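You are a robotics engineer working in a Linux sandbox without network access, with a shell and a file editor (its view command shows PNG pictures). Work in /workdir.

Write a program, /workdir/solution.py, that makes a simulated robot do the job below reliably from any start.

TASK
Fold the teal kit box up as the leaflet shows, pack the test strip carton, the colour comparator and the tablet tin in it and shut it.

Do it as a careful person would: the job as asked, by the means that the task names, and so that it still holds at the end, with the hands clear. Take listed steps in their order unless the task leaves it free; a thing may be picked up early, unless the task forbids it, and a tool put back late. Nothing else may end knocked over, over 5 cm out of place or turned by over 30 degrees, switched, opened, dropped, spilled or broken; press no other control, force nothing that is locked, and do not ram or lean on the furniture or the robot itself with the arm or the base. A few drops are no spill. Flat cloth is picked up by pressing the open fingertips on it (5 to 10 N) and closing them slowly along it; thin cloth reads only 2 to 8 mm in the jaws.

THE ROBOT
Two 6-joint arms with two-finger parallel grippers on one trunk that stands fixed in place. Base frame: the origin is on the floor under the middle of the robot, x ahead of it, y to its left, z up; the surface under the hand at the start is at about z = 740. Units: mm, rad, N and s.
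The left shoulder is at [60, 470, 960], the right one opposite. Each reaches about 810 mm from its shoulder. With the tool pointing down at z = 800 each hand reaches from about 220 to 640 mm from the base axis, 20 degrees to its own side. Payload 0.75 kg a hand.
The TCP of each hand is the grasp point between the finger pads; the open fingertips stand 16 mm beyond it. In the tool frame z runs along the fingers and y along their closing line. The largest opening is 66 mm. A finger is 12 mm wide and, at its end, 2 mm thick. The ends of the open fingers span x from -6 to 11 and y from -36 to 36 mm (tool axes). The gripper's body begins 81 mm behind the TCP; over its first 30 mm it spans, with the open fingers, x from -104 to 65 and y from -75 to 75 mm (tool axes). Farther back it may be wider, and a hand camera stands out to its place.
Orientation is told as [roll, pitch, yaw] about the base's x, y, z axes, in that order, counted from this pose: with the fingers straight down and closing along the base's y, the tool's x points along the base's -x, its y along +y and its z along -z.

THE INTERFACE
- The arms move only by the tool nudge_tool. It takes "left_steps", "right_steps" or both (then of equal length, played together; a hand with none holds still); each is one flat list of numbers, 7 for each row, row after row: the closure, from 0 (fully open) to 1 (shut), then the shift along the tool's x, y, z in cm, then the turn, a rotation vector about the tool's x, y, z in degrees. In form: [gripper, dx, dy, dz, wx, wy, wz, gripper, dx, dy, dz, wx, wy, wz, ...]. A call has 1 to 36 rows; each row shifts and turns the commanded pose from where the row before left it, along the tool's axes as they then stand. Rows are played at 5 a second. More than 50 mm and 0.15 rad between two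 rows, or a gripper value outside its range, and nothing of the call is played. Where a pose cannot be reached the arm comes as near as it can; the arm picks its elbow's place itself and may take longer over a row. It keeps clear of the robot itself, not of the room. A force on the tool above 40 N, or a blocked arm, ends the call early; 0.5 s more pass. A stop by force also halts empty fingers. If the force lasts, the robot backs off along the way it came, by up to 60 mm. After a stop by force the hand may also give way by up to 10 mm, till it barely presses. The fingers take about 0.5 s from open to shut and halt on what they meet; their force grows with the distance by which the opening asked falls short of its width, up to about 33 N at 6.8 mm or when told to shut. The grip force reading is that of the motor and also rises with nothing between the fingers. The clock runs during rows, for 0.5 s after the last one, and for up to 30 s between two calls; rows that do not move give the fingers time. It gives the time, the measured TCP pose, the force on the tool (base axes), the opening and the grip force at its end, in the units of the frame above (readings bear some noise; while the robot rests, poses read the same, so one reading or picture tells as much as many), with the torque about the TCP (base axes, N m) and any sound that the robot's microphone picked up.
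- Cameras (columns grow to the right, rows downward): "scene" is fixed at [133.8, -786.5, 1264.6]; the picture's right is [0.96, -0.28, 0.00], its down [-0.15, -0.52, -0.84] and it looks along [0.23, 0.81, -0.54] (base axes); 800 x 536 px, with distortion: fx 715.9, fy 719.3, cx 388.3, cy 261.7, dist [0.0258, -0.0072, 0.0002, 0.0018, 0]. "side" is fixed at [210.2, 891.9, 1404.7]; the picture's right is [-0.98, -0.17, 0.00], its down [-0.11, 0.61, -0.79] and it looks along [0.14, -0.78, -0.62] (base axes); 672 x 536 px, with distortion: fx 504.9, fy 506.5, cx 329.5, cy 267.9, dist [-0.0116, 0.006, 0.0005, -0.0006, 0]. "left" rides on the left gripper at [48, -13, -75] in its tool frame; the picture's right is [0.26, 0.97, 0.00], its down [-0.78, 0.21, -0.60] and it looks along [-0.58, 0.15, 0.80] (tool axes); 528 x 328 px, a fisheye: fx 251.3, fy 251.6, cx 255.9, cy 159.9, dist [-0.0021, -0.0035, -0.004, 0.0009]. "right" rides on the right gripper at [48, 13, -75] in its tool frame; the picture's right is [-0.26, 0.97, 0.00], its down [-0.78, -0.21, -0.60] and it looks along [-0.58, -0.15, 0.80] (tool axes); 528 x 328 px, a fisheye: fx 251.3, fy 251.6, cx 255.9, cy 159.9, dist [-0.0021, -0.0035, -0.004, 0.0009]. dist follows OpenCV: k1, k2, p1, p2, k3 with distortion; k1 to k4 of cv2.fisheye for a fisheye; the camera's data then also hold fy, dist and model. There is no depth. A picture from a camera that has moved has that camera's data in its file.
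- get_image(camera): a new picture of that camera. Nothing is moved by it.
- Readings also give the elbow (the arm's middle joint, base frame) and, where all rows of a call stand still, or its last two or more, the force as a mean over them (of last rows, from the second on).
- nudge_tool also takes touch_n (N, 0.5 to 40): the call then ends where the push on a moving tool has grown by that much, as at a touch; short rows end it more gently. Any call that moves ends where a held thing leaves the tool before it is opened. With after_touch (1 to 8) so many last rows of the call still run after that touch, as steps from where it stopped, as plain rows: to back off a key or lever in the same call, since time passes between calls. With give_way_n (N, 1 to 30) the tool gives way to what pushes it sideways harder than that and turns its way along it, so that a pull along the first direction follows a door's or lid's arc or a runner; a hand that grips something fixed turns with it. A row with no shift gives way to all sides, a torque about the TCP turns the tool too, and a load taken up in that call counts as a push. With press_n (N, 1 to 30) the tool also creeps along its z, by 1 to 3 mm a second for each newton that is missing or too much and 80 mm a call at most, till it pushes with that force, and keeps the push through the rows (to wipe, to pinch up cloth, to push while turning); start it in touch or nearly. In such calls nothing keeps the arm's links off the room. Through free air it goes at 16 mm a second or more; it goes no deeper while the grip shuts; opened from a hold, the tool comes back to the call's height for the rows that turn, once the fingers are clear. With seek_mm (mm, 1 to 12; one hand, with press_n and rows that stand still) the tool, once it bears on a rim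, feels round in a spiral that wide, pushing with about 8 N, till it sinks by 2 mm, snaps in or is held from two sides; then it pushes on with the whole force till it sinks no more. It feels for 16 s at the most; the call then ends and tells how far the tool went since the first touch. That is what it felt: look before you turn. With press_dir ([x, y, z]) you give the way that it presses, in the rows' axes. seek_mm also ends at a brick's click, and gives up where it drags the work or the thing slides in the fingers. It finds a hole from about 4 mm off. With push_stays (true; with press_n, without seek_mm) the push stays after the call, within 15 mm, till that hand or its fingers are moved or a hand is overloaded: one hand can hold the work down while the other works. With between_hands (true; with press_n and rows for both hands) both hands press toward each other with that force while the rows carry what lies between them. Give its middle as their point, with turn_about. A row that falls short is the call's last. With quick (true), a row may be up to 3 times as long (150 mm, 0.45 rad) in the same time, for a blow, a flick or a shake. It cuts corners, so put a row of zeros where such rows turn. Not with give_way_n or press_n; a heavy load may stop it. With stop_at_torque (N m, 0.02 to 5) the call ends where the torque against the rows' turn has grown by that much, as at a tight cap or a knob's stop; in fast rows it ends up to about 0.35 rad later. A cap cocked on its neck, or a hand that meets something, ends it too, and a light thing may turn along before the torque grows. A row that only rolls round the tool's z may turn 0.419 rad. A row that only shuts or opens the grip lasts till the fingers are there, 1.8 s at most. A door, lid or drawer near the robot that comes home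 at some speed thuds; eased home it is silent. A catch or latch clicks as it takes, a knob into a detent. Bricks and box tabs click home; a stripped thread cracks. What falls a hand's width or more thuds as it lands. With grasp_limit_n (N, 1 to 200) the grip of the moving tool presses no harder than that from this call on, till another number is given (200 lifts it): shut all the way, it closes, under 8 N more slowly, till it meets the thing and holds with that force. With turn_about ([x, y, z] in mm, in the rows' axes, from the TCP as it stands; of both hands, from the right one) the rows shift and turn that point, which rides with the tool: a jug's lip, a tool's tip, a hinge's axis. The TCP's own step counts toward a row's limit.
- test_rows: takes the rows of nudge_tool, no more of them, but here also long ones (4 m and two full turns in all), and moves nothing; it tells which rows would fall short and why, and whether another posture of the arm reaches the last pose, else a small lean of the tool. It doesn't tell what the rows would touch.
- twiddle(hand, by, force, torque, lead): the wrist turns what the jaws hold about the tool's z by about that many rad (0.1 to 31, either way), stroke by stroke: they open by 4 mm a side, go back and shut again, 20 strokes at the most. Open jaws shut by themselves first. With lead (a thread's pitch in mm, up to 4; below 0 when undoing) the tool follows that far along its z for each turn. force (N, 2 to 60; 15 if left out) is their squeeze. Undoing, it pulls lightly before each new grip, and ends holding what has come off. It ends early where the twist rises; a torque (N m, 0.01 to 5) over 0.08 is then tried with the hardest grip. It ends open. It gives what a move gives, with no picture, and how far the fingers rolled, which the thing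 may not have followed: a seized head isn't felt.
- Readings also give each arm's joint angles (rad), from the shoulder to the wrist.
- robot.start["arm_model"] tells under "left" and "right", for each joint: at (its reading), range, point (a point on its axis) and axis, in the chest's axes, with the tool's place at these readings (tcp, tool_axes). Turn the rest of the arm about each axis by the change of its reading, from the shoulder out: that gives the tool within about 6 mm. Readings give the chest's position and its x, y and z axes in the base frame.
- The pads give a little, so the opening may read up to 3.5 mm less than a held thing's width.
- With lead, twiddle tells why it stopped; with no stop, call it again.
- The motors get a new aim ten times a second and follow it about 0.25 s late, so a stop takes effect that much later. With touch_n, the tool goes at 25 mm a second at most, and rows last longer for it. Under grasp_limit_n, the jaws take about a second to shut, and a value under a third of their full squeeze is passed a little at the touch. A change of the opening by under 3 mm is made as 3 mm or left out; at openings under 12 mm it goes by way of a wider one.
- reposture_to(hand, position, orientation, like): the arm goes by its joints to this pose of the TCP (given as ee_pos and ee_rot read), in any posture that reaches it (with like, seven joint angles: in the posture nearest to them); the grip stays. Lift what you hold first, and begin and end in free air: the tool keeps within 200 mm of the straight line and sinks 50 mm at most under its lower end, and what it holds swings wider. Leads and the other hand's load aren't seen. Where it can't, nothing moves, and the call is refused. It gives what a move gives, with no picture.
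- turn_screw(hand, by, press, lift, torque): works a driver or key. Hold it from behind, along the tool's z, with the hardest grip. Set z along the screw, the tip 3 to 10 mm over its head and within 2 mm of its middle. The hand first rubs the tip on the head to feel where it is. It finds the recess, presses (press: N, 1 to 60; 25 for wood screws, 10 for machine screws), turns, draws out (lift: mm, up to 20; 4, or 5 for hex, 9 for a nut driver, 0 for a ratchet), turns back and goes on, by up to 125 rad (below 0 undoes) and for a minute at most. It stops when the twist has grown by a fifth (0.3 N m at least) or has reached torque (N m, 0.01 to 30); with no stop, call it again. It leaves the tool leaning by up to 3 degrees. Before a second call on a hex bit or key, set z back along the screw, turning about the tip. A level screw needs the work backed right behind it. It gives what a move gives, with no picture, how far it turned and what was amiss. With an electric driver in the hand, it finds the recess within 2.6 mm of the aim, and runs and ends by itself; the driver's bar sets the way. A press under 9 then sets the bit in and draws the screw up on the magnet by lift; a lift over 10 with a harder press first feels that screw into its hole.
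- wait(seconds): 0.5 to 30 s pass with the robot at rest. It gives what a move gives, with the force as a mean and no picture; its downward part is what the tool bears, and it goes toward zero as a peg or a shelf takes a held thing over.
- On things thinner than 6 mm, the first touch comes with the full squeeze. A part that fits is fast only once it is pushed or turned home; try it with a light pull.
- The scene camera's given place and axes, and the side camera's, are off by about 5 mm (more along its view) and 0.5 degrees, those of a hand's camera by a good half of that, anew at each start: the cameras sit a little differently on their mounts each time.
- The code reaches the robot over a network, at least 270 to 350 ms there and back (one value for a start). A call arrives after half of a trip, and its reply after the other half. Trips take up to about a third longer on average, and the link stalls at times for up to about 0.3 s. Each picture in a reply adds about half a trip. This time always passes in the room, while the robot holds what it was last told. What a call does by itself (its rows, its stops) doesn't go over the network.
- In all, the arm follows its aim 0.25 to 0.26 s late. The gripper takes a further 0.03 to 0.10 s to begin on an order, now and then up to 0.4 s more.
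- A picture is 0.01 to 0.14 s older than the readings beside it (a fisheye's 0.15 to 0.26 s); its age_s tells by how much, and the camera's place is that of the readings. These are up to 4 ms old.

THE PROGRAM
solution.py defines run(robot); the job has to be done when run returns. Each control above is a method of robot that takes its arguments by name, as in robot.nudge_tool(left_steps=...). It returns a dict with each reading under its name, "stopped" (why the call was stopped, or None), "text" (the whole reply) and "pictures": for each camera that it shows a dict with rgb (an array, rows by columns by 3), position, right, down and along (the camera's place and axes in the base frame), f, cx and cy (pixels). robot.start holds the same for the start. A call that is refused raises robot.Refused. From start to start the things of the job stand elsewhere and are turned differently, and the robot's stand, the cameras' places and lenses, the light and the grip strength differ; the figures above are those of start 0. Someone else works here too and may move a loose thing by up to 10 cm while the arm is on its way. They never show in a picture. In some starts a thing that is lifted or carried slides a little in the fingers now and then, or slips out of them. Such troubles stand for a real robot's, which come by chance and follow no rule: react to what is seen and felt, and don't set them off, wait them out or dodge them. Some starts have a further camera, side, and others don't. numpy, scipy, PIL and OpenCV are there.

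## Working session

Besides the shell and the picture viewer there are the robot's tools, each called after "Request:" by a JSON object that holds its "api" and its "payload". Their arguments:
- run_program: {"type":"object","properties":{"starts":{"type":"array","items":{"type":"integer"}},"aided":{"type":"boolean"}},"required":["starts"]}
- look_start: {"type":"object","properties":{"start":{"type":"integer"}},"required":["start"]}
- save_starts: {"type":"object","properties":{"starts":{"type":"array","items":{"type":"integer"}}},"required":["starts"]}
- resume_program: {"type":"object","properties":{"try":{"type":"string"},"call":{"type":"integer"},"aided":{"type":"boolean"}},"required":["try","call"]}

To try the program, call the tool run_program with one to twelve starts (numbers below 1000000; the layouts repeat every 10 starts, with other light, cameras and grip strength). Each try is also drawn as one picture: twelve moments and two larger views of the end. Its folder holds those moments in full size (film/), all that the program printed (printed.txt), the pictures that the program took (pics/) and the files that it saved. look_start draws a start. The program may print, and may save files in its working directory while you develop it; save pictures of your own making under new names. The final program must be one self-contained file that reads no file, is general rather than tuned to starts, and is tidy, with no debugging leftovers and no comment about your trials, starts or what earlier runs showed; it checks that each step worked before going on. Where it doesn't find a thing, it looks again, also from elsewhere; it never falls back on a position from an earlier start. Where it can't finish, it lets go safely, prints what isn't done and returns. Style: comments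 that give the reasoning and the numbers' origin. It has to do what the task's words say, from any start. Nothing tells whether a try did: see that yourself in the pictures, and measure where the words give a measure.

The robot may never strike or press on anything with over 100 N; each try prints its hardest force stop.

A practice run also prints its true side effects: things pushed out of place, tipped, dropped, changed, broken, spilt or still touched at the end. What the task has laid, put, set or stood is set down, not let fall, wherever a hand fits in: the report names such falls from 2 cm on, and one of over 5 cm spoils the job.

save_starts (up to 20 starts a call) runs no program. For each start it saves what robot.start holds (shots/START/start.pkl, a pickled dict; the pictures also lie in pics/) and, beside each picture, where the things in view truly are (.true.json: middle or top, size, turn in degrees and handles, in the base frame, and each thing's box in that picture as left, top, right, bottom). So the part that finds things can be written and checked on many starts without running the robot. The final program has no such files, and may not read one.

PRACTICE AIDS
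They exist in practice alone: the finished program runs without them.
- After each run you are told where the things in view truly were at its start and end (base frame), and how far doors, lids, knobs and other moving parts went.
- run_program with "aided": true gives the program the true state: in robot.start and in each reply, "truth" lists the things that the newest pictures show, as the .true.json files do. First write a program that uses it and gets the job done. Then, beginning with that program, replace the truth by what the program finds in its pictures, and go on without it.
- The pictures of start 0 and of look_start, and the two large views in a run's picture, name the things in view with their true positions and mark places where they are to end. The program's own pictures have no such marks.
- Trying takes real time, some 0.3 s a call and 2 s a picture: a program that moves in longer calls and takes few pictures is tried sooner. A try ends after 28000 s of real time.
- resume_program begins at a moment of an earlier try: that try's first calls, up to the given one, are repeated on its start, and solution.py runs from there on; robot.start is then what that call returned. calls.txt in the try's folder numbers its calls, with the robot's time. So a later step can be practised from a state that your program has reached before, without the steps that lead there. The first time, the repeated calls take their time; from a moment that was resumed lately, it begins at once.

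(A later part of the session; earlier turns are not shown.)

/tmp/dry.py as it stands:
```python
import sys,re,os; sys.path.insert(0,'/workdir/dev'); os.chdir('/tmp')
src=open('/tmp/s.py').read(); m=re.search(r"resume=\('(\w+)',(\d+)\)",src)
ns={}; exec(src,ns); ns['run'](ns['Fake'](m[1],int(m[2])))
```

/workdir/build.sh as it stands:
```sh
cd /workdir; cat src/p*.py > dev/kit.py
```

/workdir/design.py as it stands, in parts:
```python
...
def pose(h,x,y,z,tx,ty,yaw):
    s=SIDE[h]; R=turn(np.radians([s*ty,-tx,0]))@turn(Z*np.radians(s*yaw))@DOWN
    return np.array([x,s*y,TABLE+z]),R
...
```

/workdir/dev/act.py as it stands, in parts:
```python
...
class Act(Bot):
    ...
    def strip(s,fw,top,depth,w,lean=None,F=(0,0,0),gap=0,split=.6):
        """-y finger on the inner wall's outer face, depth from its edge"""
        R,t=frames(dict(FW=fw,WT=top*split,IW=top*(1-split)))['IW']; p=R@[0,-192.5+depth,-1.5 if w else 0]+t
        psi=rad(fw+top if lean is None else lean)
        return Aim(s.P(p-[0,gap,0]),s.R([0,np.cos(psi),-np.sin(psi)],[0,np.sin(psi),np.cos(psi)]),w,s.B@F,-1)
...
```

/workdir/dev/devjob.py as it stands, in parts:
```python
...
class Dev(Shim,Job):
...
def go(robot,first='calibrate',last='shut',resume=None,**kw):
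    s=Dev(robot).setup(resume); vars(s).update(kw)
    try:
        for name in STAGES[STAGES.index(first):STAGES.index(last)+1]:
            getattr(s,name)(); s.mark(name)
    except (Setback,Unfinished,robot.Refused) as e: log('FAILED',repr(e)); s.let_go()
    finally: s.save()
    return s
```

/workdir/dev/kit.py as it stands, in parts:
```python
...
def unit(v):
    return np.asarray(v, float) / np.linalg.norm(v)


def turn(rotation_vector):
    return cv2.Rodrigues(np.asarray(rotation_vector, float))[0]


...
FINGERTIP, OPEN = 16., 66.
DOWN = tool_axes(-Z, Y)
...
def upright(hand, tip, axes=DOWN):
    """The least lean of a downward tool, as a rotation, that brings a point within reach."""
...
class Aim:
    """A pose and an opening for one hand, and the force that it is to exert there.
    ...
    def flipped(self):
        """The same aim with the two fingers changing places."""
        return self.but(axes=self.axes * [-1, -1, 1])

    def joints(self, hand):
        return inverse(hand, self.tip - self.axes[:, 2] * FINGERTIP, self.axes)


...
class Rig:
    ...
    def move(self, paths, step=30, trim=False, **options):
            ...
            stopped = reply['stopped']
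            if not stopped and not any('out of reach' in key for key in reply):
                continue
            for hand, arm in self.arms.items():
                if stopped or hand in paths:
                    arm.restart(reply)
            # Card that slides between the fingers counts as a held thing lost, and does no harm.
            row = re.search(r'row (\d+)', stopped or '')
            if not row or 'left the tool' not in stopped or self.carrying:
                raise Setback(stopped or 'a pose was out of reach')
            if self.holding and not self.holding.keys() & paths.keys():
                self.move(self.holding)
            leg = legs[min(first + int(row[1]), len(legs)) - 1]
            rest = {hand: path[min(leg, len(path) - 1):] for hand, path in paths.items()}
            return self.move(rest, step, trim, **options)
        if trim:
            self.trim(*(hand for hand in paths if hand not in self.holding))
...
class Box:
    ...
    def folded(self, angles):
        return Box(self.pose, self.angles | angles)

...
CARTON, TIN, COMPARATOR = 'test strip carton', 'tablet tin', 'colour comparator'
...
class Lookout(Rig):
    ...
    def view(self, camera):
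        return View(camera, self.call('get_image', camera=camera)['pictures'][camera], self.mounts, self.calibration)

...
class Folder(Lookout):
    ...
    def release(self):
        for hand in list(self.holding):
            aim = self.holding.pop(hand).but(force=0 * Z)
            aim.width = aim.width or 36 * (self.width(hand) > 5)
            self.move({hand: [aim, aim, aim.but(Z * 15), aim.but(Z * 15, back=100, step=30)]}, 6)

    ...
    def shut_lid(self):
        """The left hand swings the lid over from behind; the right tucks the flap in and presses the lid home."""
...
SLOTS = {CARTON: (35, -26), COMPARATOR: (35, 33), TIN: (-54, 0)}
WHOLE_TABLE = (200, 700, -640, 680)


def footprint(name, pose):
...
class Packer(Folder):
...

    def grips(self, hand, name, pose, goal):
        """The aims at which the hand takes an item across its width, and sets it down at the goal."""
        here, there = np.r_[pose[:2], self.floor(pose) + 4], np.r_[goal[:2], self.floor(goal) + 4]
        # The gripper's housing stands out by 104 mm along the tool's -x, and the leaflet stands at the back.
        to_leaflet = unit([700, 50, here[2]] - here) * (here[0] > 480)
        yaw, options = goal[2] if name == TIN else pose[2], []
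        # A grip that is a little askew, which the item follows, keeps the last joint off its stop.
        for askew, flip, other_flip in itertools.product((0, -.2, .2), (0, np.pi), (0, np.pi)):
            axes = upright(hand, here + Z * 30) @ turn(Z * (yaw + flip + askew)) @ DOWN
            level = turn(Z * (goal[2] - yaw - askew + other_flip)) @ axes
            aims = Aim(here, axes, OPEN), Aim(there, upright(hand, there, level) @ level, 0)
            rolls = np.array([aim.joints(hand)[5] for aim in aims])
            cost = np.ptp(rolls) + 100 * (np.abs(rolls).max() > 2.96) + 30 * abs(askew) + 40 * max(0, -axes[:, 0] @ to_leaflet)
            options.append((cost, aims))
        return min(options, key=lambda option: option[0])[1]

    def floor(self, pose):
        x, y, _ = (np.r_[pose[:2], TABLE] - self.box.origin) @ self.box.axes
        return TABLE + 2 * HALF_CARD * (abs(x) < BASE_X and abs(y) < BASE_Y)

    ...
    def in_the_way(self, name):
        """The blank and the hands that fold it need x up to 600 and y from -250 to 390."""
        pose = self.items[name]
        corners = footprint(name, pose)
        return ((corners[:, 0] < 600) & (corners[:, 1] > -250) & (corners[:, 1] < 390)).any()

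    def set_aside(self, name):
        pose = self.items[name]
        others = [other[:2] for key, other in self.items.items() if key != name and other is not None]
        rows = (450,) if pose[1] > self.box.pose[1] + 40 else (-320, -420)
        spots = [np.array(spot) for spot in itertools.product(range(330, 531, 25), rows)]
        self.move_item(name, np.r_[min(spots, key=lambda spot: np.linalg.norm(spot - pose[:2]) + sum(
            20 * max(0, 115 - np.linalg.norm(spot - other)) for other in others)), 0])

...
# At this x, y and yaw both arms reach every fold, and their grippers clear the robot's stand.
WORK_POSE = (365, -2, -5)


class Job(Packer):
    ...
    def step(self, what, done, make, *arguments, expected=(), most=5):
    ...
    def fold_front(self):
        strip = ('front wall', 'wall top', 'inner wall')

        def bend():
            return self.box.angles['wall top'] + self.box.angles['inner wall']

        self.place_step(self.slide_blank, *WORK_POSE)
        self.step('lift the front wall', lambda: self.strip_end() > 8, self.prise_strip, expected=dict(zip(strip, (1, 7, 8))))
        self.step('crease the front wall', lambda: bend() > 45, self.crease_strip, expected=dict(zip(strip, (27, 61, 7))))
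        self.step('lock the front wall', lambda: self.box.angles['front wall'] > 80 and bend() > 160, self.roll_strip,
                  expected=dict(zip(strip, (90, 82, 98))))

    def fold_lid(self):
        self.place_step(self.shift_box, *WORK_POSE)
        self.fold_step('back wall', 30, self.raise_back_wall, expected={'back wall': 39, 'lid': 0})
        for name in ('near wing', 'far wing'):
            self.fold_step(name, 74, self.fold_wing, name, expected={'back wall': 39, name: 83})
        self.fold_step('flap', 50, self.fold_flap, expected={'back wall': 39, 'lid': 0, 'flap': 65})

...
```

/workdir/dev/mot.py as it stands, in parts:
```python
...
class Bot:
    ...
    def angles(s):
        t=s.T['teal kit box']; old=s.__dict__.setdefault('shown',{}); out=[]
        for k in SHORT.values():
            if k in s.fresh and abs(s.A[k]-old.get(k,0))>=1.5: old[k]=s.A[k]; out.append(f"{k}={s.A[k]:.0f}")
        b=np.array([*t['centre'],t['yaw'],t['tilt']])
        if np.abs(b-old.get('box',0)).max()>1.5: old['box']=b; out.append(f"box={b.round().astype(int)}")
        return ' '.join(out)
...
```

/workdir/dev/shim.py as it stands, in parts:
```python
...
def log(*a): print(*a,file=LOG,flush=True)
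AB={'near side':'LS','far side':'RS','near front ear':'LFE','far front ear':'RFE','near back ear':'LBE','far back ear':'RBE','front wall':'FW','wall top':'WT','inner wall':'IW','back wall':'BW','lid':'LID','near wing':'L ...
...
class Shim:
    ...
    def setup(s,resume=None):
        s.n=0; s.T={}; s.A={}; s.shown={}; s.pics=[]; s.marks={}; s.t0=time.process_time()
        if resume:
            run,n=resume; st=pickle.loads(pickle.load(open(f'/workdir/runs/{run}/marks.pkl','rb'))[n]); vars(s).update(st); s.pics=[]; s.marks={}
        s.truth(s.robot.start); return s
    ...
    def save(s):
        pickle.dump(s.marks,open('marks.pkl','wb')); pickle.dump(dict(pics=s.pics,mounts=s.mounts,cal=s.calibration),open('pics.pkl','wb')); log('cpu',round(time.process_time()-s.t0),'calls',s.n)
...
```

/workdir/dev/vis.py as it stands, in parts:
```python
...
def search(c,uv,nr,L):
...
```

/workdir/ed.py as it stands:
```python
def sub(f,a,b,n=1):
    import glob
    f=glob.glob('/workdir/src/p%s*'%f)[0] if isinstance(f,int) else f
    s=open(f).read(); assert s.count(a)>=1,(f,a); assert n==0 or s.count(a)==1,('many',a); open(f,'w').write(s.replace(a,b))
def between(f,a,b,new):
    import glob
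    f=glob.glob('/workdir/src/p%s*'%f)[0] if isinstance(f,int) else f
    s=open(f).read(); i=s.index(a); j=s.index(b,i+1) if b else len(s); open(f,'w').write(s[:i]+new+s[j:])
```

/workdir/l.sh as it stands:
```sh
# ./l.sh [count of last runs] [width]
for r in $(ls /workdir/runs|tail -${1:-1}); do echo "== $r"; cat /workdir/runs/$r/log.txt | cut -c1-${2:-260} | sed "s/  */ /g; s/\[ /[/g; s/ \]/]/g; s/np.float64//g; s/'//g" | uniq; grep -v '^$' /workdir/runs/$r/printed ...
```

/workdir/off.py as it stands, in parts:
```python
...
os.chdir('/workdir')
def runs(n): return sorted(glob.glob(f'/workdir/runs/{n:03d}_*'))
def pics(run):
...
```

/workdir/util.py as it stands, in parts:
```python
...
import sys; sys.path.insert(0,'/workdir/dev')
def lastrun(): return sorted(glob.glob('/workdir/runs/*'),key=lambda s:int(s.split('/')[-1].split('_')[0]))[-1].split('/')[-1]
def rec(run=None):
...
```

View /workdir/runs/041_start2/film.png

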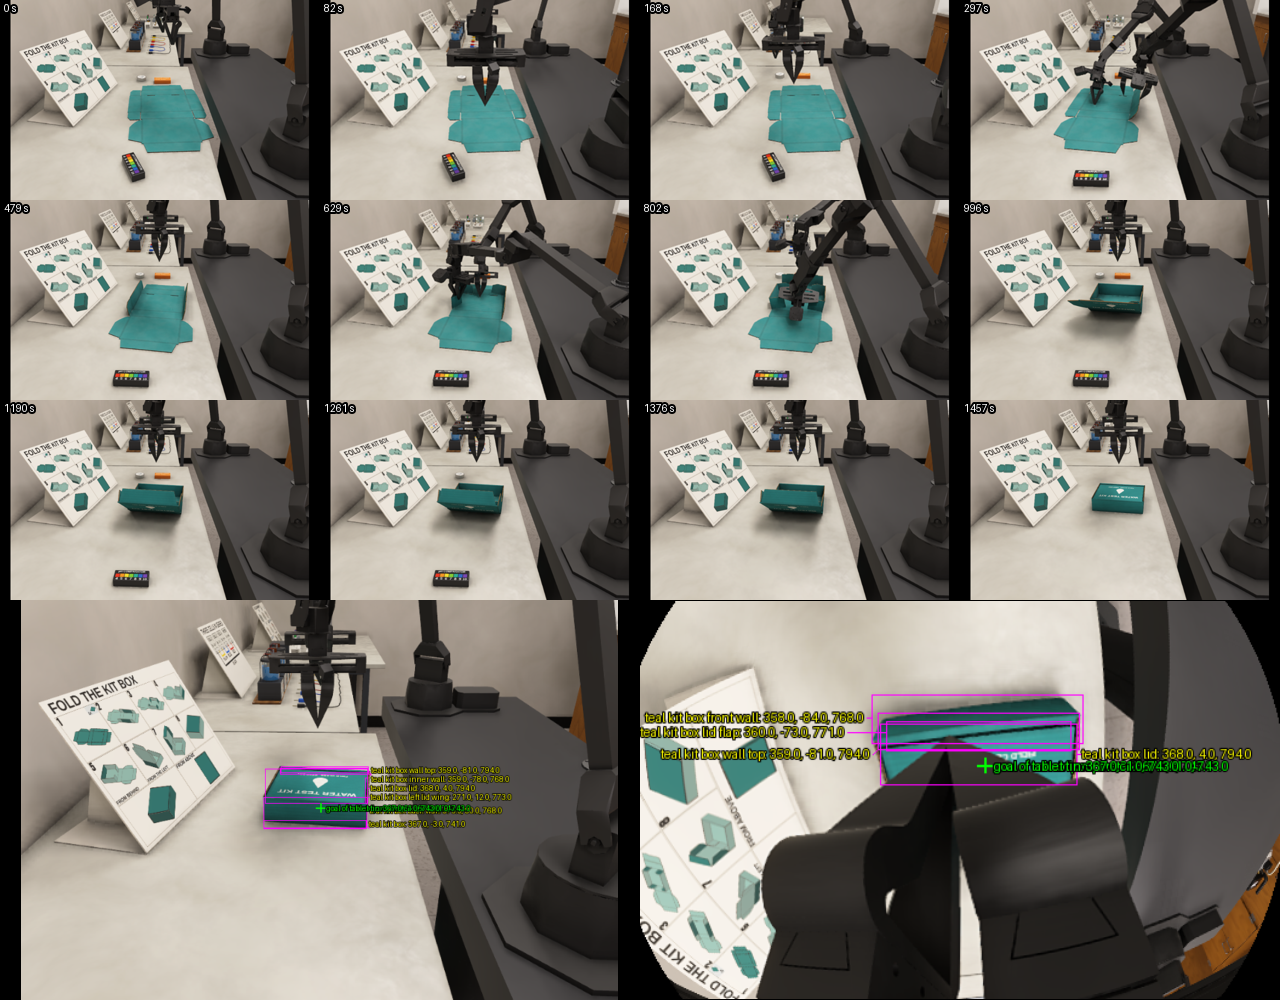

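```bash
cd /workdir; python3 - <<'E'
from ed import *
between(6,"    def grips(","    def floor(",'''    def grips(self, hand, name, pose, goal):
        """The aims at which the hand takes an item across its width, and sets it down at the goal."""
        def easier(aim, other):
            return min(aim, other, key=lambda aim: abs(aim.joints(hand)[5]))

        here, there = np.r_[pose[:2], self.floor(pose) + 4], np.r_[goal[:2], self.floor(goal) + 4]
        yaw = goal[2] if name == TIN else pose[2]
        take = Aim(here, turn(Z * yaw) @ DOWN, OPEN)
        take = easier(take, take.flipped())
        # The gripper's housing stands out by 104 mm along the tool's -x. Leaning takes it back from the leaflet.
        if here[0] > FAR and take.axes[:, 0] @ unit([700, 50, here[2]] - here) < -.2:
            take.axes = take.axes @ turn(Y * np.radians(-30))
        take.axes = upright(hand, here + Z * 30, take.axes) @ take.axes
        put = easier(*(Aim(there, turn(Z * (goal[2] - yaw + flip)) @ take.axes, 0) for flip in (0, np.pi)))
        put.axes = upright(hand, there, put.axes) @ put.axes
        return take, put

''')
sub(6,"WHOLE_TABLE = (200, 700, -640, 680)\n","WHOLE_TABLE = (200, 700, -640, 680)\nFAR = 530       # beyond this x an upright hand may come near the leaflet, or out of reach\n")
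sub(6,"        return ((corners[:, 0] < 600) & (corners[:, 1] > -250) & (corners[:, 1] < 390)).any()","        return pose[0] > FAR or (corners[:, 1].max() > -250 and corners[:, 1].min() < 390)")
sub(6,'"""The blank and the hands that fold it need x up to 600 and y from -250 to 390."""','"""The blank and the hands that fold it need y from -250 to 390. A far item is fetched too, to be packed upright."""')
sub(6,"range(330, 531, 25)","range(330, 511, 20)")
between(7,"        self.step('lock the front wall'","    def fold_lid",'''        # Only the tabs can keep the front wall upright: without them it springs back to about 50 degrees.
        self.step('lock the front wall', lambda: self.box.angles['front wall'] > 78 and bend() > 150, self.roll_strip,
                  expected=LOCKED)
        self.box = self.box.folded(LOCKED)

''')
sub(7,"WORK_POSE = (365, -2, -5)\n","WORK_POSE = (365, -2, -5)\nLOCKED = {'near side': 89, 'far side': 89, 'front wall': 90, 'wall top': 82, 'inner wall': 98}\n")
sub('dev/devjob.py',"    finally: s.save()","    finally:\n        log('END',' '.join(f'{AB[k]}={a:.0f}' for k,a in s.A.items()),'clicks',s.clicks); s.save()")
E
cat > s.py <<'E'
"""condensed logs: python3 s.py [run number] """
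import sys,glob,re
R=sorted(glob.glob('/workdir/runs/*')); n=int(sys.argv[1]) if len(sys.argv)>1 else int(R[-1].split('/')[-1][:3])
for r in sorted(glob.glob(f'/workdir/runs/{n:03d}_*')):
    out=[]
    for l in open(r+'/log.txt'):
        l=re.sub(r'\s+',' ',l).strip().replace("'",'')
        if 'MARK' in l or 'click, click' in l or 'left the tool' in l and 'LET' not in l: continue
        if ' survey ' in l and 'err' in l:
            e=[abs(int(x)) for x in re.search(r'err (\S+)',l)[1].split(',')]; A=re.findall(r'(\w+)=(-?\d+)/(-?\d+)',l)
            if max(e[:2])<4 and e[2]<2 and all(abs(int(a)-int(b))<7 or k in('WT','IW') or (k=='FL' and (int(b)<0 or int(b)>80)) for k,a,b in A):
                t=' '.join(f'{k}{b}' for k,a,b in A if k not in('LID',) and not k.endswith('E')); out+=[t]*bool(t); continue
        if ' close ' in l or ' search ' in l:
            if 'None' not in l and max(abs(int(x)) for x in re.findall(r'-?\d+',l.split(' ',2)[2]))<5: continue
        out.append('\n  '+l[:170]+'\n ' if not l.startswith(('cal','cpu','END')) else l[:170])
    print('==',r.split('/')[-1],' | '.join(out).replace('\n  | \n','\n').replace('| \n','\n'))
    p=[l for l in open(r+'/printed.txt').read().split('\n') if l.strip()]
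    if p: print('PRINTED',*p[-4:],sep='\n')
E
sh build.sh; python3 - <<'E'
import sys; sys.path.insert(0,'/workdir/dev')
from kit import *
a=DOWN@turn(Y*np.radians(-30)); print('housing', (a@[-104,0,-116]).round(), 'upright', DOWN@[-104,0,-116])
E
python3 dry.py 7 8 3 5 6 | grep -v "release\|prise"
```

```text
housing [ 32.   0. 152.] upright [104.   0. 116.]
move_item:1260 r easel=-17.60 [7]
move_item:1261 r easel=-30.79 [7]
move_item:1263 r easel=-7.07 [7]
move_item:1266 r easel=2.95 [7]
move_item:1260 l easel=-25.66 [8]
move_item:1261 l easel=-42.36 [8]
move_item:1263 l easel=-10.78 [8]
move_item:1266 l easel=-2.34 [8]
move_item:1266 l j5=0.09 [8]
move_item:1268 l j5=0.03 jump=0.65 [8]
move_item:1269 l j5=0.03 [8]
move_item:1273 l j5=0.03 jump=0.47 [8]
close_look:1243 l j5=0.15 [8]
close_look:1243 l j5=0.18 [8]
```

```bash
cd /workdir; sed -i 's/np.radians(-30))/np.radians(-20))/' src/p6_items.py; sh build.sh; python3 dry.py 7 8 3 5 | grep -v "release\|prise"; cat > solution.py <<'E'
import sys; sys.path.insert(0,'/workdir/dev')
from devjob import *
def run(robot): go(robot,verbose=0)
E
```

```text
move_item:1260 r easel=-17.60 [7]
move_item:1261 r easel=-30.79 [7]
move_item:1263 r easel=-7.07 [7]
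move_item:1266 r easel=2.95 [7]
move_item:1260 l easel=-25.70 [8]
move_item:1261 l easel=-42.47 [8]
move_item:1263 l easel=-10.96 [8]
move_item:1266 l easel=-3.16 [8]
```

Request:
{"api": "run_program", "payload": {"starts": [8,1,7,0], "aided": true}}

```text
start 8: the program ran to its end; ended at 1270 s after 401 calls; force stops 1, the hardest at 46 N; side effects: none; picture: runs/042_start8/film.png
truly, at the start (base frame, mm): teal kit box middle [429.0, -91.0, 741.0], turned -1.0 degrees; test strip carton middle [409.0, -470.0, 750.0], turned -64.0 degrees; teal kit box inside top [429.0, -89.0, 743.0], turned -1.0 degrees; colour comparator middle [606.0, 281.0, 751.0], turned 107.0 degrees; tablet tin middle [365.0, -339.0, 750.0], turned 180.0 degrees; teal kit box left back ear middle [304.0, 20.0, 741.0], turned to 0.0 degrees (shut 90.0, open 0.0); teal kit box back wall middle [432.0, 18.0, 741.0], turned to -0.0 degrees (shut 90.0, open 0.0); teal kit box left lid wing middle [317.0, 126.0, 741.0], turned to 0.0 degrees (shut 90.0, open 0.0); teal kit box lid middle [434.0, 121.0, 741.0], turned to 0.0 degrees (shut 90.0, open 0.0); teal kit box left side middle [301.0, -88.0, 741.0], turned to 0.0 degrees (shut 90.0, open 0.0); teal kit box inner wall middle [426.0, -258.0, 741.0], turned to -0.0 degrees (shut 90.0, open 0.0); teal kit box wall top middle [426.0, -229.0, 741.0], turned to -0.0 degrees (shut 90.0, open 0.0); teal kit box lid flap middle [436.0, 219.0, 741.0], turned to 0.0 degrees (shut 90.0, open 0.0); teal kit box left front ear middle [299.0, -195.0, 741.0], turned to -0.0 degrees (shut 90.0, open 0.0); teal kit box front wall middle [427.0, -199.0, 741.0], turned to -0.0 degrees (shut 90.0, open 0.0); teal kit box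 right back ear middle [560.0, 14.0, 741.0], turned to 0.0 degrees (shut 90.0, open 0.0)
truly, at the end (base frame, mm): teal kit box middle [348.0, -83.0, 741.0], turned -5.0 degrees; test strip carton middle [380.0, -111.0, 753.0], turned -5.0 degrees; teal kit box inside top [348.0, -81.0, 743.0], turned -5.0 degrees; colour comparator middle [384.0, -53.0, 754.0], turned 173.0 degrees; tablet tin middle [297.0, -77.0, 753.0], turned -177.0 degrees; teal kit box lid flap middle [364.0, 98.0, 920.0], turned to 86.9 degrees (shut 90.0, open 0.0); teal kit box lid middle [362.0, 78.0, 842.0], turned to 18.7 degrees (shut 90.0, open 0.0); teal kit box left lid wing middle [259.0, 71.0, 855.0], turned to 76.3 degrees (shut 90.0, open 0.0); teal kit box wall top middle [341.0, -161.0, 795.0], turned to 85.4 degrees (shut 90.0, open 0.0); teal kit box right lid wing middle [462.0, 53.0, 855.0], turned to 76.9 degrees (shut 90.0, open 0.0); teal kit box inner wall middle [342.0, -157.0, 769.0], turned to 93.8 degrees (shut 90.0, open 0.0); teal kit box front wall middle [341.0, -165.0, 768.0], turned to 89.5 degrees (shut 90.0, open 0.0); teal kit box right front ear middle [414.0, -167.0, 769.0], turned to 89.9 degrees (shut 90.0, open 0.0); teal kit box left front ear middle [269.0, -155.0, 769.0], turned to 89.9 degrees (shut 90.0, open 0.0); teal kit box right side middle [450.0, -92.0, 768.0], turned to 88.9 degrees (shut 90.0, open 0.0); teal kit box left side middle [246.0, -74.0, 768.0], turned to 88.9 degrees (shut 90.0, open 0.0)
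truly, parts that move: teal kit box left back ear turns from 90 (shut) to 0 (open) degrees: 0 at the start, -1.8 to 147.4 on the way, 87.6 at the end; teal kit box back wall turns from 90 (shut) to 0 (open) degrees: -0 at the start, -0 to 90.6 on the way, 41 at the end; teal kit box left lid wing turns from 90 (shut) to 0 (open) degrees: 0 at the start, 0 to 135.3 on the way, 76.3 at the end; teal kit box lid turns from 90 (shut) to 0 (open) degrees: 0 at the start, -13.3 to 40.3 on the way, 18.7 at the end; teal kit box left side turns from 90 (shut) to 0 (open) degrees: 0 at the start, 0 to 135.3 on the way, 88.9 at the end; teal kit box inner wall turns from 90 (shut) to 0 (open) degrees: -0 at the start, -0 to 109.1 on the way, 93.8 at the end; teal kit box wall top turns from 90 (shut) to 0 (open) degrees: -0 at the start, -0 to 107 on the way, 85.4 at the end; teal kit box lid flap turns from 90 (shut) to 0 (open) degrees: 0 at the start, -19.1 to 149.1 on the way, 86.9 at the end

start 1: the program ran to its end; ended at 1475 s after 473 calls; force stops 4, the hardest at 49 N; side effects: none; picture: runs/042_start1/film.png
truly, at the start (base frame, mm): teal kit box middle [410.0, -64.0, 741.0], turned 30.0 degrees; test strip carton middle [358.0, -438.0, 750.0], turned 83.0 degrees; teal kit box inside top [409.0, -62.0, 743.0], turned 30.0 degrees; colour comparator middle [447.0, 292.0, 751.0], turned -91.0 degrees; tablet tin middle [485.0, -324.0, 750.0], turned 111.0 degrees; teal kit box lid middle [303.0, 119.0, 741.0], turned to -0.0 degrees (shut 90.0, open 0.0); teal kit box back wall middle [355.0, 30.0, 741.0], turned to -0.0 degrees (shut 90.0, open 0.0); teal kit box right lid wing middle [402.0, 181.0, 741.0], turned to 0.0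 degrees (shut 90.0, open 0.0); teal kit box right back ear middle [466.0, 94.0, 741.0], turned to 0.0 degrees (shut 90.0, open 0.0); teal kit box left lid wing middle [200.0, 62.0, 741.0], turned to 0.0 degrees (shut 90.0, open 0.0); teal kit box lid flap middle [253.0, 203.0, 741.0], turned to 0.0 degrees (shut 90.0, open 0.0); teal kit box left back ear middle [245.0, -36.0, 741.0], turned to 0.0 degrees (shut 90.0, open 0.0); teal kit box right side middle [520.0, 1.0, 741.0], turned to 0.0 degrees (shut 90.0, open 0.0); teal kit box left side middle [299.0, -129.0, 741.0], turned to 0.0 degrees (shut 90.0, open 0.0); teal kit box left front ear middle [354.0, -221.0, 741.0], turned to -0.0 degrees (shut 90.0, open 0.0); teal kit box inner wall middle [495.0, -208.0, 741.0], turned to -0.0 degrees (shut 90.0, open 0.0)
truly, at the end (base frame, mm): teal kit box middle [352.0, -180.0, 741.0], turned -4.0 degrees; test strip carton middle [388.0, -202.0, 753.0], turned -3.0 degrees; teal kit box inside top [352.0, -178.0, 743.0], turned -4.0 degrees; colour comparator middle [393.0, -139.0, 754.0], turned -3.0 degrees; tablet tin middle [302.0, -161.0, 753.0], turned 113.0 degrees; teal kit box lid flap middle [364.0, -12.0, 926.0], turned to 86.9 degrees (shut 90.0, open 0.0); teal kit box lid middle [363.0, -27.0, 847.0], turned to 19.0 degrees (shut 90.0, open 0.0); teal kit box left lid wing middle [260.0, -35.0, 859.0], turned to 75.4 degrees (shut 90.0, open 0.0); teal kit box wall top middle [346.0, -258.0, 795.0], turned to 86.5 degrees (shut 90.0, open 0.0); teal kit box right lid wing middle [461.0, -50.0, 859.0], turned to 82.5 degrees (shut 90.0, open 0.0); teal kit box inner wall middle [346.0, -255.0, 769.0], turned to 92.7 degrees (shut 90.0, open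 0.0); teal kit box front wall middle [346.0, -262.0, 768.0], turned to 89.5 degrees (shut 90.0, open 0.0); teal kit box right front ear middle [418.0, -264.0, 769.0], turned to 89.6 degrees (shut 90.0, open 0.0); teal kit box left front ear middle [273.0, -253.0, 769.0], turned to 89.6 degrees (shut 90.0, open 0.0); teal kit box right side middle [453.0, -188.0, 768.0], turned to 89.0 degrees (shut 90.0, open 0.0); teal kit box left side middle [250.0, -172.0, 768.0], turned to 89.0 degrees (shut 90.0, open 0.0)
truly, parts that move: teal kit box lid turns from 90 (shut) to 0 (open) degrees: -0 at the start, -7.6 to 40.4 on the way, 19 at the end; teal kit box back wall turns from 90 (shut) to 0 (open) degrees: -0 at the start, -0.1 to 90.7 on the way, 41.1 at the end; teal kit box right lid wing turns from 90 (shut) to 0 (open) degrees: 0 at the start, -0.3 to 139.5 on the way, 82.5 at the end; teal kit box right back ear turns from 90 (shut) to 0 (open) degrees: 0 at the start, -1.2 to 151.6 on the way, 90.1 at the end; teal kit box left lid wing turns from 90 (shut) to 0 (open) degrees: 0 at the start, 0 to 137.3 on the way, 75.4 at the end; teal kit box lid flap turns from 90 (shut) to 0 (open) degrees: 0 at the start, -17.2 to 147.1 on the way, 86.9 at the end; teal kit box left back ear turns from 90 (shut) to 0 (open) degrees: 0 at the start, -5.4 to 148.4 on the way, 88.2 at the end; teal kit box right side turns from 90 (shut) to 0 (open) degrees: 0 at the start, 0 to 134.9 on the way, 89 at the end

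start 7: the program ran to its end; ended at 1493 s after 485 calls; force stops 2, the hardest at 48 N; side effects: none; picture: runs/042_start7/film.png
truly, at the start (base frame, mm): teal kit box middle [390.0, -102.0, 741.0], turned -8.0 degrees; test strip carton middle [604.0, -270.0, 750.0], turned 143.0 degrees; teal kit box inside top [390.0, -100.0, 743.0], turned -8.0 degrees; colour comparator middle [507.0, 349.0, 751.0], turned -95.0 degrees; tablet tin middle [379.0, -441.0, 750.0], turned -24.0 degrees; teal kit box inner wall middle [366.0, -268.0, 741.0], turned to -0.0 degrees (shut 90.0, open 0.0); teal kit box wall top middle [370.0, -239.0, 741.0], turned to -0.0 degrees (shut 90.0, open 0.0); teal kit box front wall middle [374.0, -209.0, 741.0], turned to -0.0 degrees (shut 90.0, open 0.0); teal kit box back wall middle [405.0, 5.0, 741.0], turned to -0.0 degrees (shut 90.0, open 0.0); teal kit box left back ear middle [278.0, 23.0, 741.0], turned to 0.0 degrees (shut 90.0, open 0.0); teal kit box left lid wing middle [304.0, 127.0, 741.0], turned to 0.0 degrees (shut 90.0, open 0.0); teal kit box lid middle [420.0, 107.0, 741.0], turned to 0.0 degrees (shut 90.0, open 0.0); teal kit box right front ear middle [501.0, -227.0, 741.0], turned to -0.0 degrees (shut 90.0, open 0.0); teal kit box left front ear middle [248.0, -190.0, 741.0], turned to -0.0 degrees (shut 90.0, open 0.0); teal kit box left side middle [263.0, -84.0, 741.0], turned to 0.0 degrees (shut 90.0, open 0.0); teal kit box lid flap middle [434.0, 205.0, 741.0], turned to 0.0 degrees (shut 90.0, open 0.0)
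truly, at the end (base frame, mm): teal kit box middle [365.0, -9.0, 741.0], turned -6.0 degrees; test strip carton middle [396.0, -38.0, 753.0], turned 174.0 degrees; teal kit box inside top [365.0, -7.0, 743.0], turned -6.0 degrees; colour comparator middle [403.0, 18.0, 754.0], turned -7.0 degrees; tablet tin middle [309.0, -2.0, 753.0], turned -24.0 degrees; teal kit box wall top middle [356.0, -87.0, 795.0], turned to 82.1 degrees (shut 90.0, open 0.0); teal kit box lid flap middle [357.0, -78.0, 774.0], turned to 87.9 degrees (shut 90.0, open 0.0); teal kit box front wall middle [356.0, -90.0, 768.0], turned to 89.5 degrees (shut 90.0, open 0.0); teal kit box inner wall middle [357.0, -83.0, 769.0], turned to 97.1 degrees (shut 90.0, open 0.0); teal kit box back wall middle [374.0, 74.0, 768.0], turned to 87.6 degrees (shut 90.0, open 0.0); teal kit box right front ear middle [428.0, -94.0, 768.0], turned to 89.6 degrees (shut 90.0, open 0.0); teal kit box left back ear middle [301.0, 77.0, 768.0], turned to 89.6 degrees (shut 90.0, open 0.0); teal kit box lid middle [366.0, -1.0, 795.0], turned to 91.8 degrees (shut 90.0, open 0.0); teal kit box left front ear middle [284.0, -79.0, 768.0], turned to 89.6 degrees (shut 90.0, open 0.0); teal kit box right back ear middle [446.0, 61.0, 768.0], turned to 89.6 degrees (shut 90.0, open 0.0); teal kit box left lid wing middle [268.0, 6.0, 775.0], turned to 87.9 degrees (shut 90.0, open 0.0)
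truly, parts that move: teal kit box inner wall turns from 90 (shut) to 0 (open) degrees: -0 at the start, -0 to 109.9 on the way, 97.1 at the end; teal kit box wall top turns from 90 (shut) to 0 (open) degrees: -0 at the start, -0 to 94.3 on the way, 82.1 at the end; teal kit box front wall turns from 90 (shut) to 0 (open) degrees: -0 at the start, -0.1 to 91 on the way, 89.5 at the end; teal kit box back wall turns from 90 (shut) to 0 (open) degrees: -0 at the start, -0.5 to 90.5 on the way, 87.6 at the end; teal kit box left back ear turns from 90 (shut) to 0 (open) degrees: 0 at the start, -3.1 to 149.4 on the way, 89.6 at the end; teal kit box left lid wing turns from 90 (shut) to 0 (open) degrees: 0 at the start, -0.3 to 138.6 on the way, 87.9 at the end; teal kit box lid turns from 90 (shut) to 0 (open) degrees: 0 at the start, -8.7 to 91.8 on the way, 91.8 at the end; teal kit box right front ear turns from 90 (shut) to 0 (open) degrees: -0 at the start, -0.8 to 151.1 on the way, 89.6 at the end

start 0: the program ran to its end; ended at 1100 s after 342 calls; force stops 0; side effects: none; picture: runs/042_start0/film.png
truly, at the start (base frame, mm): teal kit box middle [334.0, 2.0, 741.0], turned -17.0 degrees; test strip carton middle [312.0, -346.0, 750.0], turned 74.0 degrees; teal kit box inside top [334.0, 4.0, 743.0], turned -17.0 degrees; colour comparator middle [425.0, 517.0, 751.0], turned 155.0 degrees; tablet tin middle [423.0, -353.0, 750.0], turned -89.0 degrees; teal kit box lid middle [395.0, 204.0, 741.0], turned to 0.0 degrees (shut 90.0, open 0.0); teal kit box back wall middle [365.0, 106.0, 741.0], turned to -0.0 degrees (shut 90.0, open 0.0); teal kit box left lid wing middle [284.0, 242.0, 741.0], turned to 0.0 degrees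 (shut 90.0, open 0.0); teal kit box right lid wing middle [509.0, 173.0, 741.0], turned to 0.0 degrees (shut 90.0, open 0.0); teal kit box lid flap middle [424.0, 298.0, 741.0], turned to 0.0 degrees (shut 90.0, open 0.0); teal kit box left back ear middle [243.0, 143.0, 741.0], turned to 0.0 degrees (shut 90.0, open 0.0); teal kit box right back ear middle [487.0, 68.0, 741.0], turned to 0.0 degrees (shut 90.0, open 0.0); teal kit box wall top middle [293.0, -130.0, 741.0], turned to -0.0 degrees (shut 90.0, open 0.0); teal kit box inner wall middle [284.0, -158.0, 741.0], turned to -0.0 degrees (shut 90.0, open 0.0); teal kit box front wall middle [302.0, -101.0, 741.0], turned to -0.0 degrees (shut 90.0, open 0.0); teal kit box left side middle [211.0, 40.0, 741.0], turned to 0.0 degrees (shut 90.0, open 0.0)
truly, at the end (base frame, mm): teal kit box middle [364.0, 6.0, 742.0], turned -8.0 degrees; test strip carton middle [312.0, -346.0, 750.0], turned 74.0 degrees; teal kit box inside top [365.0, 8.0, 743.0], turned -8.0 degrees; colour comparator middle [425.0, 517.0, 751.0], turned 155.0 degrees; tablet tin middle [423.0, -353.0, 750.0], turned -89.0 degrees; teal kit box inner wall middle [352.0, -83.0, 800.0], turned to 72.1 degrees (shut 90.0, open 0.0); teal kit box wall top middle [349.0, -107.0, 787.0], turned to 34.4 degrees (shut 90.0, open 0.0); teal kit box front wall middle [351.0, -91.0, 763.0], turned to 52.4 degrees (shut 90.0, open 0.0); teal kit box left back ear middle [299.0, 96.0, 772.0], turned to 86.6 degrees (shut 90.0, open 0.0); teal kit box right front ear middle [430.0, -83.0, 773.0], turned to 87.5 degrees (shut 90.0, open 0.0); teal kit box left front ear middle [277.0, -62.0, 772.0], turned to 87.7 degrees (shut 90.0, open 0.0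); teal kit box right back ear middle [452.0, 73.0, 773.0], turned to 89.2 degrees (shut 90.0, open 0.0); teal kit box back wall middle [379.0, 113.0, 741.0], turned to -0.0 degrees (shut 90.0, open 0.0); teal kit box lid middle [394.0, 215.0, 741.0], turned to 0.0 degrees (shut 90.0, open 0.0); teal kit box left lid wing middle [278.0, 235.0, 742.0], turned to 0.2 degrees (shut 90.0, open 0.0); teal kit box left side middle [260.0, 21.0, 768.0], turned to 80.8 degrees (shut 90.0, open 0.0)
truly, parts that move: teal kit box lid turns from 90 (shut) to 0 (open) degrees: 0 at the start, -0.2 to 0 on the way, 0 at the end; teal kit box back wall turns from 90 (shut) to 0 (open) degrees: -0 at the start, -0 to 0.2 on the way, -0 at the end; teal kit box left lid wing turns from 90 (shut) to 0 (open) degrees: 0 at the start, 0 to 0.3 on the way, 0.2 at the end; teal kit box right lid wing turns from 90 (shut) to 0 (open) degrees: 0 at the start, 0 to 0.4 on the way, 0.3 at the end; teal kit box lid flap turns from 90 (shut) to 0 (open) degrees: 0 at the start, 0 to 0.3 on the way, 0.3 at the end; teal kit box left back ear turns from 90 (shut) to 0 (open) degrees: 0 at the start, -3 to 146.7 on the way, 86.6 at the end; teal kit box right back ear turns from 90 (shut) to 0 (open) degrees: 0 at the start, -1 to 150.9 on the way, 89.2 at the end; teal kit box wall top turns from 90 (shut) to 0 (open) degrees: -0 at the start, -0 to 60.8 on the way, 34.4 at the end
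```

```bash
cd /workdir; python3 s.py
```

```text
== 042_start0 cal box 337,5,-17 gauge [3.2 3. 0.3] edge 188.0 agree 0.72 
  47 search [(carton, 6,3,0), (et tin, 6,2,0), (arator, -1,6,0)]
  RETRIED bring the box within reach 2
  | LS27 | LS80 | RS15 | RS80 | FW0 WT1 IW17 
  206 survey 372,-1,-8 err 0,0,0 FW=88/7 WT=50/3 IW=9/53
  | LS81 RS80 FW52 WT34 IW71 | LS81 RS80 FW52 WT34 IW72 | LS81 RS80 FW52 WT34 IW72 | LS81 RS80 FW52 WT34 IW72 | LS81 RS80 FW52 WT34 IW72 
  FAILED Unfinished(could not lock the front wall)
  342 LET GO Unfinished(could not lock the front wall)
  | END LID=0 BW=-0 LW=0 RW=0 FL=0 LBE=87 RBE=89 WT=34 IW=72 FW=52 LS=81 RFE=88 RS=80 LFE=88 clicks 0 | cpu 10 calls 342
== 042_start1 cal box 407,-66,30 gauge [-2.8 -2.3 0.4] edge 248.0 agree 0.78 
  RETRIED bring the box within reach 2
  | LS17 | LS81 | RS17 | RS80 | FW0 WT6 IW10 | FW22 WT64 IW11 | LS89 RS89 FW90 WT80 IW99 
  264 STOP stopped in row 5 (left hand): the force on the tool passed its limit at 48 N (the readings are from
  264 LET GO Setback(stopped in row 5 (left hand): the force on the tool passed its limit at 48 N (the readings are from a
  | LS89 RS89 FW90 WT81 IW98 
  276 STOP stopped in row 5 (left hand): the force on the tool passed its limit at 49 N (the readings are from
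  276 LET GO Setback(stopped in row 5 (left hand): the force on the tool passed its limit at 49 N (the readings are from a
  | LS89 RS89 FW90 WT82 IW98 
  RETRIED lock the front wall 3
  | BW39 | BW39 LW81 | BW38 RW83 | BW37 FL64 
  347 close carton -5,-2,0
  435 STOP stopped in row 11 (right hand): the force on the tool passed its limit at 40 N (the readings are fro
  435 LET GO Setback(stopped in row 11 (right hand): the force on the tool passed its limit at 40 N (the readings are from
  | BW43 FL83 
  459 STOP stopped in row 6 (right hand): the force on the tool passed its limit at 45 N (the readings are from
  459 LET GO Setback(stopped in row 6 (right hand): the force on the tool passed its limit at 45 N (the readings are from
  SURVEY LOST
  FAILED Unfinished(the box was lost from sight)
  473 LET GO Unfinished(the box was lost from sight)
  | END LID=19 BW=41 RW=82 RBE=90 LW=75 FL=87 LBE=88 RS=89 LS=89 LFE=90 IW=93 FW=90 WT=86 RFE=90 clicks 2 | cpu 21 calls 473
== 042_start7 cal box 398,-101,-8 gauge [8.5 1.3 0. ] edge 210.0 agree 0.9 
  48 search [(carton, 11,3,-1), (et tin, 9,1,0), (arator, 6,2,1)]
  53 close carton 11,4,1
  64 close carton 10,4,0
  74 close arator 6,2,1
  85 close arator 5,0,1
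  | LS25 | LS80 | RS11 | RS41 
  RETRIED fold the far side 2
  | RS79 | FW0 WT8 IW12 | FW6 WT44 IW14 | LS82 RS82 FW52 WT49 IW63 | LS88 RS88 FW90 WT73 IW106 
  315 STOP stopped in row 3 (left hand): the force on the tool passed its limit at 48 N (the readings are from
  315 LET GO Setback(stopped in row 3 (left hand): the force on the tool passed its limit at 48 N (the readings are from a
  | LS88 RS88 FW90 WT74 IW105 
  327 STOP stopped in row 3 (left hand): the force on the tool passed its limit at 48 N (the readings are from
  327 LET GO Setback(stopped in row 3 (left hand): the force on the tool passed its limit at 48 N (the readings are from a
  | LS88 RS88 FW90 WT75 IW104 
  RETRIED lock the front wall 4
  | BW38 | BW40 LW82 FL-10 | BW38 RW82 FL-10 | BW37 FL64 
  399 close carton 10,3,0
  410 close carton 9,3,0
  432 close arator 7,0,0
  442 close et tin 8,2,0
  453 close et tin 7,1,0
  | BW88 FL88 | END IW=97 WT=82 FW=90 BW=88 LBE=90 LW=88 LID=92 RFE=90 LFE=90 LS=89 FL=88 RS=89 RW=88 RBE=90 clicks 2 | cpu 17 calls 485
== 042_start8 cal box 431,-88,-1 gauge [1.6 2.7 0.1] edge 252.0 agree 0.9 
  48 search [(carton, 2,2,0), (et tin, 2,2,0), (arator, -1,5,0)]
  53 close arator 0,5,0
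  65 close arator -2,6,1
  | LS22 | LS80 | RS16 | RS80 | FW0 WT10 IW10 | FW25 WT62 IW9 
  257 survey 361,2,-5 err 0,-2,0 LS=88/89 RS=90/89 FW=132/90 WT=102/80 IW=85/99
  | BW38 | BW39 LW80 FL-8 | BW38 RW82 FL-8 | BW36 FL64 
  337 close arator -2,6,1
  395 STOP stopped in row 5 (right hand): the force on the tool passed its limit at 46 N (the readings are from
  395 LET GO Setback(stopped in row 5 (right hand): the force on the tool passed its limit at 46 N (the readings are from
  401 survey 350,-82,-4 err 0,-2,0 BW=100/41 LID=76/19 FL=72/87
  | END LBE=88 BW=41 LW=76 LID=19 LS=89 IW=94 WT=85 FL=87 LFE=90 FW=90 RBE=89 RW=77 RFE=90 RS=89 clicks 2 | cpu 13 calls 401
```

```bash
cd /workdir; grep -H MARK runs/042_*/log.txt | sed 's/runs.042_//; s/.log.txt:/ /; s/ t=.*//; s/MARK //' | tr '\n' ';'; echo; grep -h "survey" runs/042_start1/log.txt | sed -n '14,17p'; grep -h "survey" runs/042_start7/log.txt | sed -n '14,19p';  grep -n "def shut_lid" dev/kit.py
cat > solution.py <<'E'
import sys; sys.path.insert(0,'/workdir/dev')
from devjob import *
def run(robot):
    s=Dev(robot).setup(('042_start8',383)); s.verbose=2
    try: s.shut_lid(); s.release()
    except Setback: s.view('scene'); s.view('left'); s.view('right')
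    finally: s.save()
E
tail -22 runs/042_start8/calls.txt | cut -c1-100 | head -8
```

```text
start0 28 calibrate;start0 47 clear_table;start0 121 fold_sides;start0 179 fold_ears;start1 29 calibrate;start1 69 clear_table;start1 143 fold_sides;start1 201 fold_ears;start1 282 fold_front;start1 342 fold_lid;start1 407 pack_items;start7 29 calibrate;start7 90 clear_table;start7 169 fold_sides;start7 227 fold_ears;start7 334 fold_front;start7 394 fold_lid;start7 458 pack_items;start7 485 shut;start8 29 calibrate;start8 70 clear_table;start8 136 fold_sides;start8 194 fold_ears;start8 257 fold_front;start8 309 fold_lid;start8 375 pack_items;start8 401 shut;
229 survey 374,-8,-6 err 0,-1,0 FW=23/22 WT=60/64 IW=14/11
259 survey 373,-5,-6 err 0,0,0 LS=88/89 RS=90/89 FW=88/90 WT=73/80 IW=36/99
270 survey 394,15,0 err 0,0,0 LS=88/89 RS=90/89 FW=88/90 WT=71/81 IW=41/98
282 survey 386,13,19 err 0,1,0 LS=90/89 RS=90/89 FW=84/90 WT=73/82 IW=115/98
240 survey 369,-6,-7 err 0,0,0 FW=-0/0 WT=10/8 IW=11/12
254 survey 370,-7,-7 err 0,0,0 FW=6/6 WT=52/44 IW=7/14
284 survey 368,-5,-7 err 1,0,0 LS=82/82 RS=83/82 FW=49/52 WT=105/49 IW=106/63
310 survey 367,-1,-7 err 0,1,0 LS=88/88 RS=90/88 FW=88/90 WT=75/73 IW=32/106
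321 survey 368,-28,6 err 0,0,1 LS=89/88 RS=89/88 FW=89/90 WT=71/74 IW=17/105
334 survey 355,-48,25 err 0,0,0 LS=90/88 RS=88/88 FW=86/90 WT=67/75 IW=121/104
1143:    def shut_lid(self):
380 1215.7 s nudge_tool
381 1219.5 s nudge_tool
382 1222.4 s nudge_tool
383 1224.7 s nudge_tool
384 1227.5 s nudge_tool
385 1233.2 s nudge_tool
386 1235.6 s nudge_tool
387 1238.2 s nudge_tool
```

```bash
cd /workdir; sed -i "s/,383))/,375))/" solution.py
```

```text
(no output)
```

Request:
{"api": "resume_program", "payload": {"try": "042_start8", "call": 375, "aided": true}}

```text
start 8: the program crashed; ended at 1194 s after 0 calls; force stops 0; side effects: none; picture: runs/043_start8/film.png
truly, at the start (base frame, mm): teal kit box middle [429.0, -91.0, 741.0], turned -1.0 degrees; test strip carton middle [409.0, -470.0, 750.0], turned -64.0 degrees; teal kit box inside top [429.0, -89.0, 743.0], turned -1.0 degrees; colour comparator middle [606.0, 281.0, 751.0], turned 107.0 degrees; tablet tin middle [365.0, -339.0, 750.0], turned 180.0 degrees; teal kit box left back ear middle [304.0, 20.0, 741.0], turned to 0.0 degrees (shut 90.0, open 0.0); teal kit box back wall middle [432.0, 18.0, 741.0], turned to -0.0 degrees (shut 90.0, open 0.0); teal kit box left lid wing middle [317.0, 126.0, 741.0], turned to 0.0 degrees (shut 90.0, open 0.0); teal kit box lid middle [434.0, 121.0, 741.0], turned to 0.0 degrees (shut 90.0, open 0.0); teal kit box left side middle [301.0, -88.0, 741.0], turned to 0.0 degrees (shut 90.0, open 0.0); teal kit box inner wall middle [426.0, -258.0, 741.0], turned to -0.0 degrees (shut 90.0, open 0.0); teal kit box wall top middle [426.0, -229.0, 741.0], turned to -0.0 degrees (shut 90.0, open 0.0); teal kit box lid flap middle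 [436.0, 219.0, 741.0], turned to 0.0 degrees (shut 90.0, open 0.0); teal kit box left front ear middle [299.0, -195.0, 741.0], turned to -0.0 degrees (shut 90.0, open 0.0); teal kit box front wall middle [427.0, -199.0, 741.0], turned to -0.0 degrees (shut 90.0, open 0.0); teal kit box right back ear middle [560.0, 14.0, 741.0], turned to 0.0 degrees (shut 90.0, open 0.0)
truly, at the end (base frame, mm): teal kit box middle [365.0, 4.0, 741.0], turned -7.0 degrees; test strip carton middle [395.0, -25.0, 753.0], turned -7.0 degrees; teal kit box inside top [365.0, 6.0, 743.0], turned -7.0 degrees; colour comparator middle [401.0, 31.0, 754.0], turned 172.0 degrees; tablet tin middle [315.0, 13.0, 753.0], turned -180.0 degrees; teal kit box lid flap middle [396.0, 247.0, 884.0], turned to 63.9 degrees (shut 90.0, open 0.0); teal kit box left lid wing middle [288.0, 193.0, 836.0], turned to 79.9 degrees (shut 90.0, open 0.0); teal kit box lid middle [389.0, 189.0, 817.0], turned to -0.5 degrees (shut 90.0, open 0.0); teal kit box right lid wing middle [487.0, 168.0, 836.0], turned to 81.8 degrees (shut 90.0, open 0.0); teal kit box wall top middle [355.0, -74.0, 795.0], turned to 84.1 degrees (shut 90.0, open 0.0); teal kit box front wall middle [354.0, -77.0, 768.0], turned to 89.5 degrees (shut 90.0, open 0.0); teal kit box inner wall middle [355.0, -70.0, 769.0], turned to 95.1 degrees (shut 90.0, open 0.0); teal kit box right front ear middle [427.0, -83.0, 769.0], turned to 89.6 degrees (shut 90.0, open 0.0); teal kit box back wall middle [378.0, 106.0, 757.0], turned to 36.1 degrees (shut 90.0, open 0.0); teal kit box left back ear middle [303.0, 92.0, 769.0], turned to 87.1 degrees (shut 90.0, open 0.0); teal kit box left front ear middle [283.0, -64.0, 769.0],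 turned to 89.6 degrees (shut 90.0, open 0.0)
truly, parts that move: teal kit box left back ear turns from 90 (shut) to 0 (open) degrees: 0 at the start, -1.8 to 147.4 on the way, 87.1 at the end; teal kit box back wall turns from 90 (shut) to 0 (open) degrees: -0 at the start, -0 to 88.5 on the way, 36.1 at the end; teal kit box left lid wing turns from 90 (shut) to 0 (open) degrees: 0 at the start, 0 to 135.3 on the way, 79.9 at the end; teal kit box lid turns from 90 (shut) to 0 (open) degrees: 0 at the start, -13.3 to 11 on the way, -0.5 at the end; teal kit box left side turns from 90 (shut) to 0 (open) degrees: 0 at the start, 0 to 135.3 on the way, 88.9 at the end; teal kit box inner wall turns from 90 (shut) to 0 (open) degrees: -0 at the start, -0 to 109.1 on the way, 95.1 at the end; teal kit box wall top turns from 90 (shut) to 0 (open) degrees: -0 at the start, -0 to 107 on the way, 84.1 at the end; teal kit box lid flap turns from 90 (shut) to 0 (open) degrees: 0 at the start, -19.1 to 109 on the way, 63.9 at the end
Traceback (most recent call last):
  File "solution.py", line 4, in run
    s=Dev(robot).setup(('042_start8',375)); s.verbose=2
      ~~~^^^^^^^
  File "/workdir/dev/kit.py", line 772, in __init__
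    self.mounts = {hand: camera_mount(arm, robot.start) for hand, arm in self.arms.items()}
                         ~~~~~~~~~~~~^^^^^^^^^^^^^^^^^^
  File "/workdir/dev/kit.py", line 303, in camera_mount
    (tcp, tool), (eye, axes) = arm.read_pose(start), camera_pose(start['pictures'][arm.hand])
                                                                 ~~~~~~~~~~~~~~~~~^^^^^^^^^^
KeyError: 'left'
```

```bash
cd /workdir; ./l.sh
```

```text
== 043_start8
  File "/workdir/dev/kit.py", line 303, in camera_mount
    (tcp, tool), (eye, axes) = arm.read_pose(start), camera_pose(start['pictures'][arm.hand])
                                                                 ~~~~~~~~~~~~~~~~~^^^^^^^^^^
KeyError: 'left'
```

```bash
cd /workdir; python3 - <<'E'
from ed import *
sub('dev/devjob.py',"    s=Dev(robot).setup(resume); vars(s).update(kw)","    s=new(robot,resume); vars(s).update(kw)")
sub('dev/devjob.py',"def go(",'''def new(robot,resume=None):
    if not resume: return Dev(robot).setup()
    s=Dev.__new__(Dev); s.robot=robot; return s.setup(resume)
def go(''')
sub('solution.py',"Dev(robot).setup(('042_start8',375))","new(robot,('042_start8',375))")
E
```

```text
(no output)
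```

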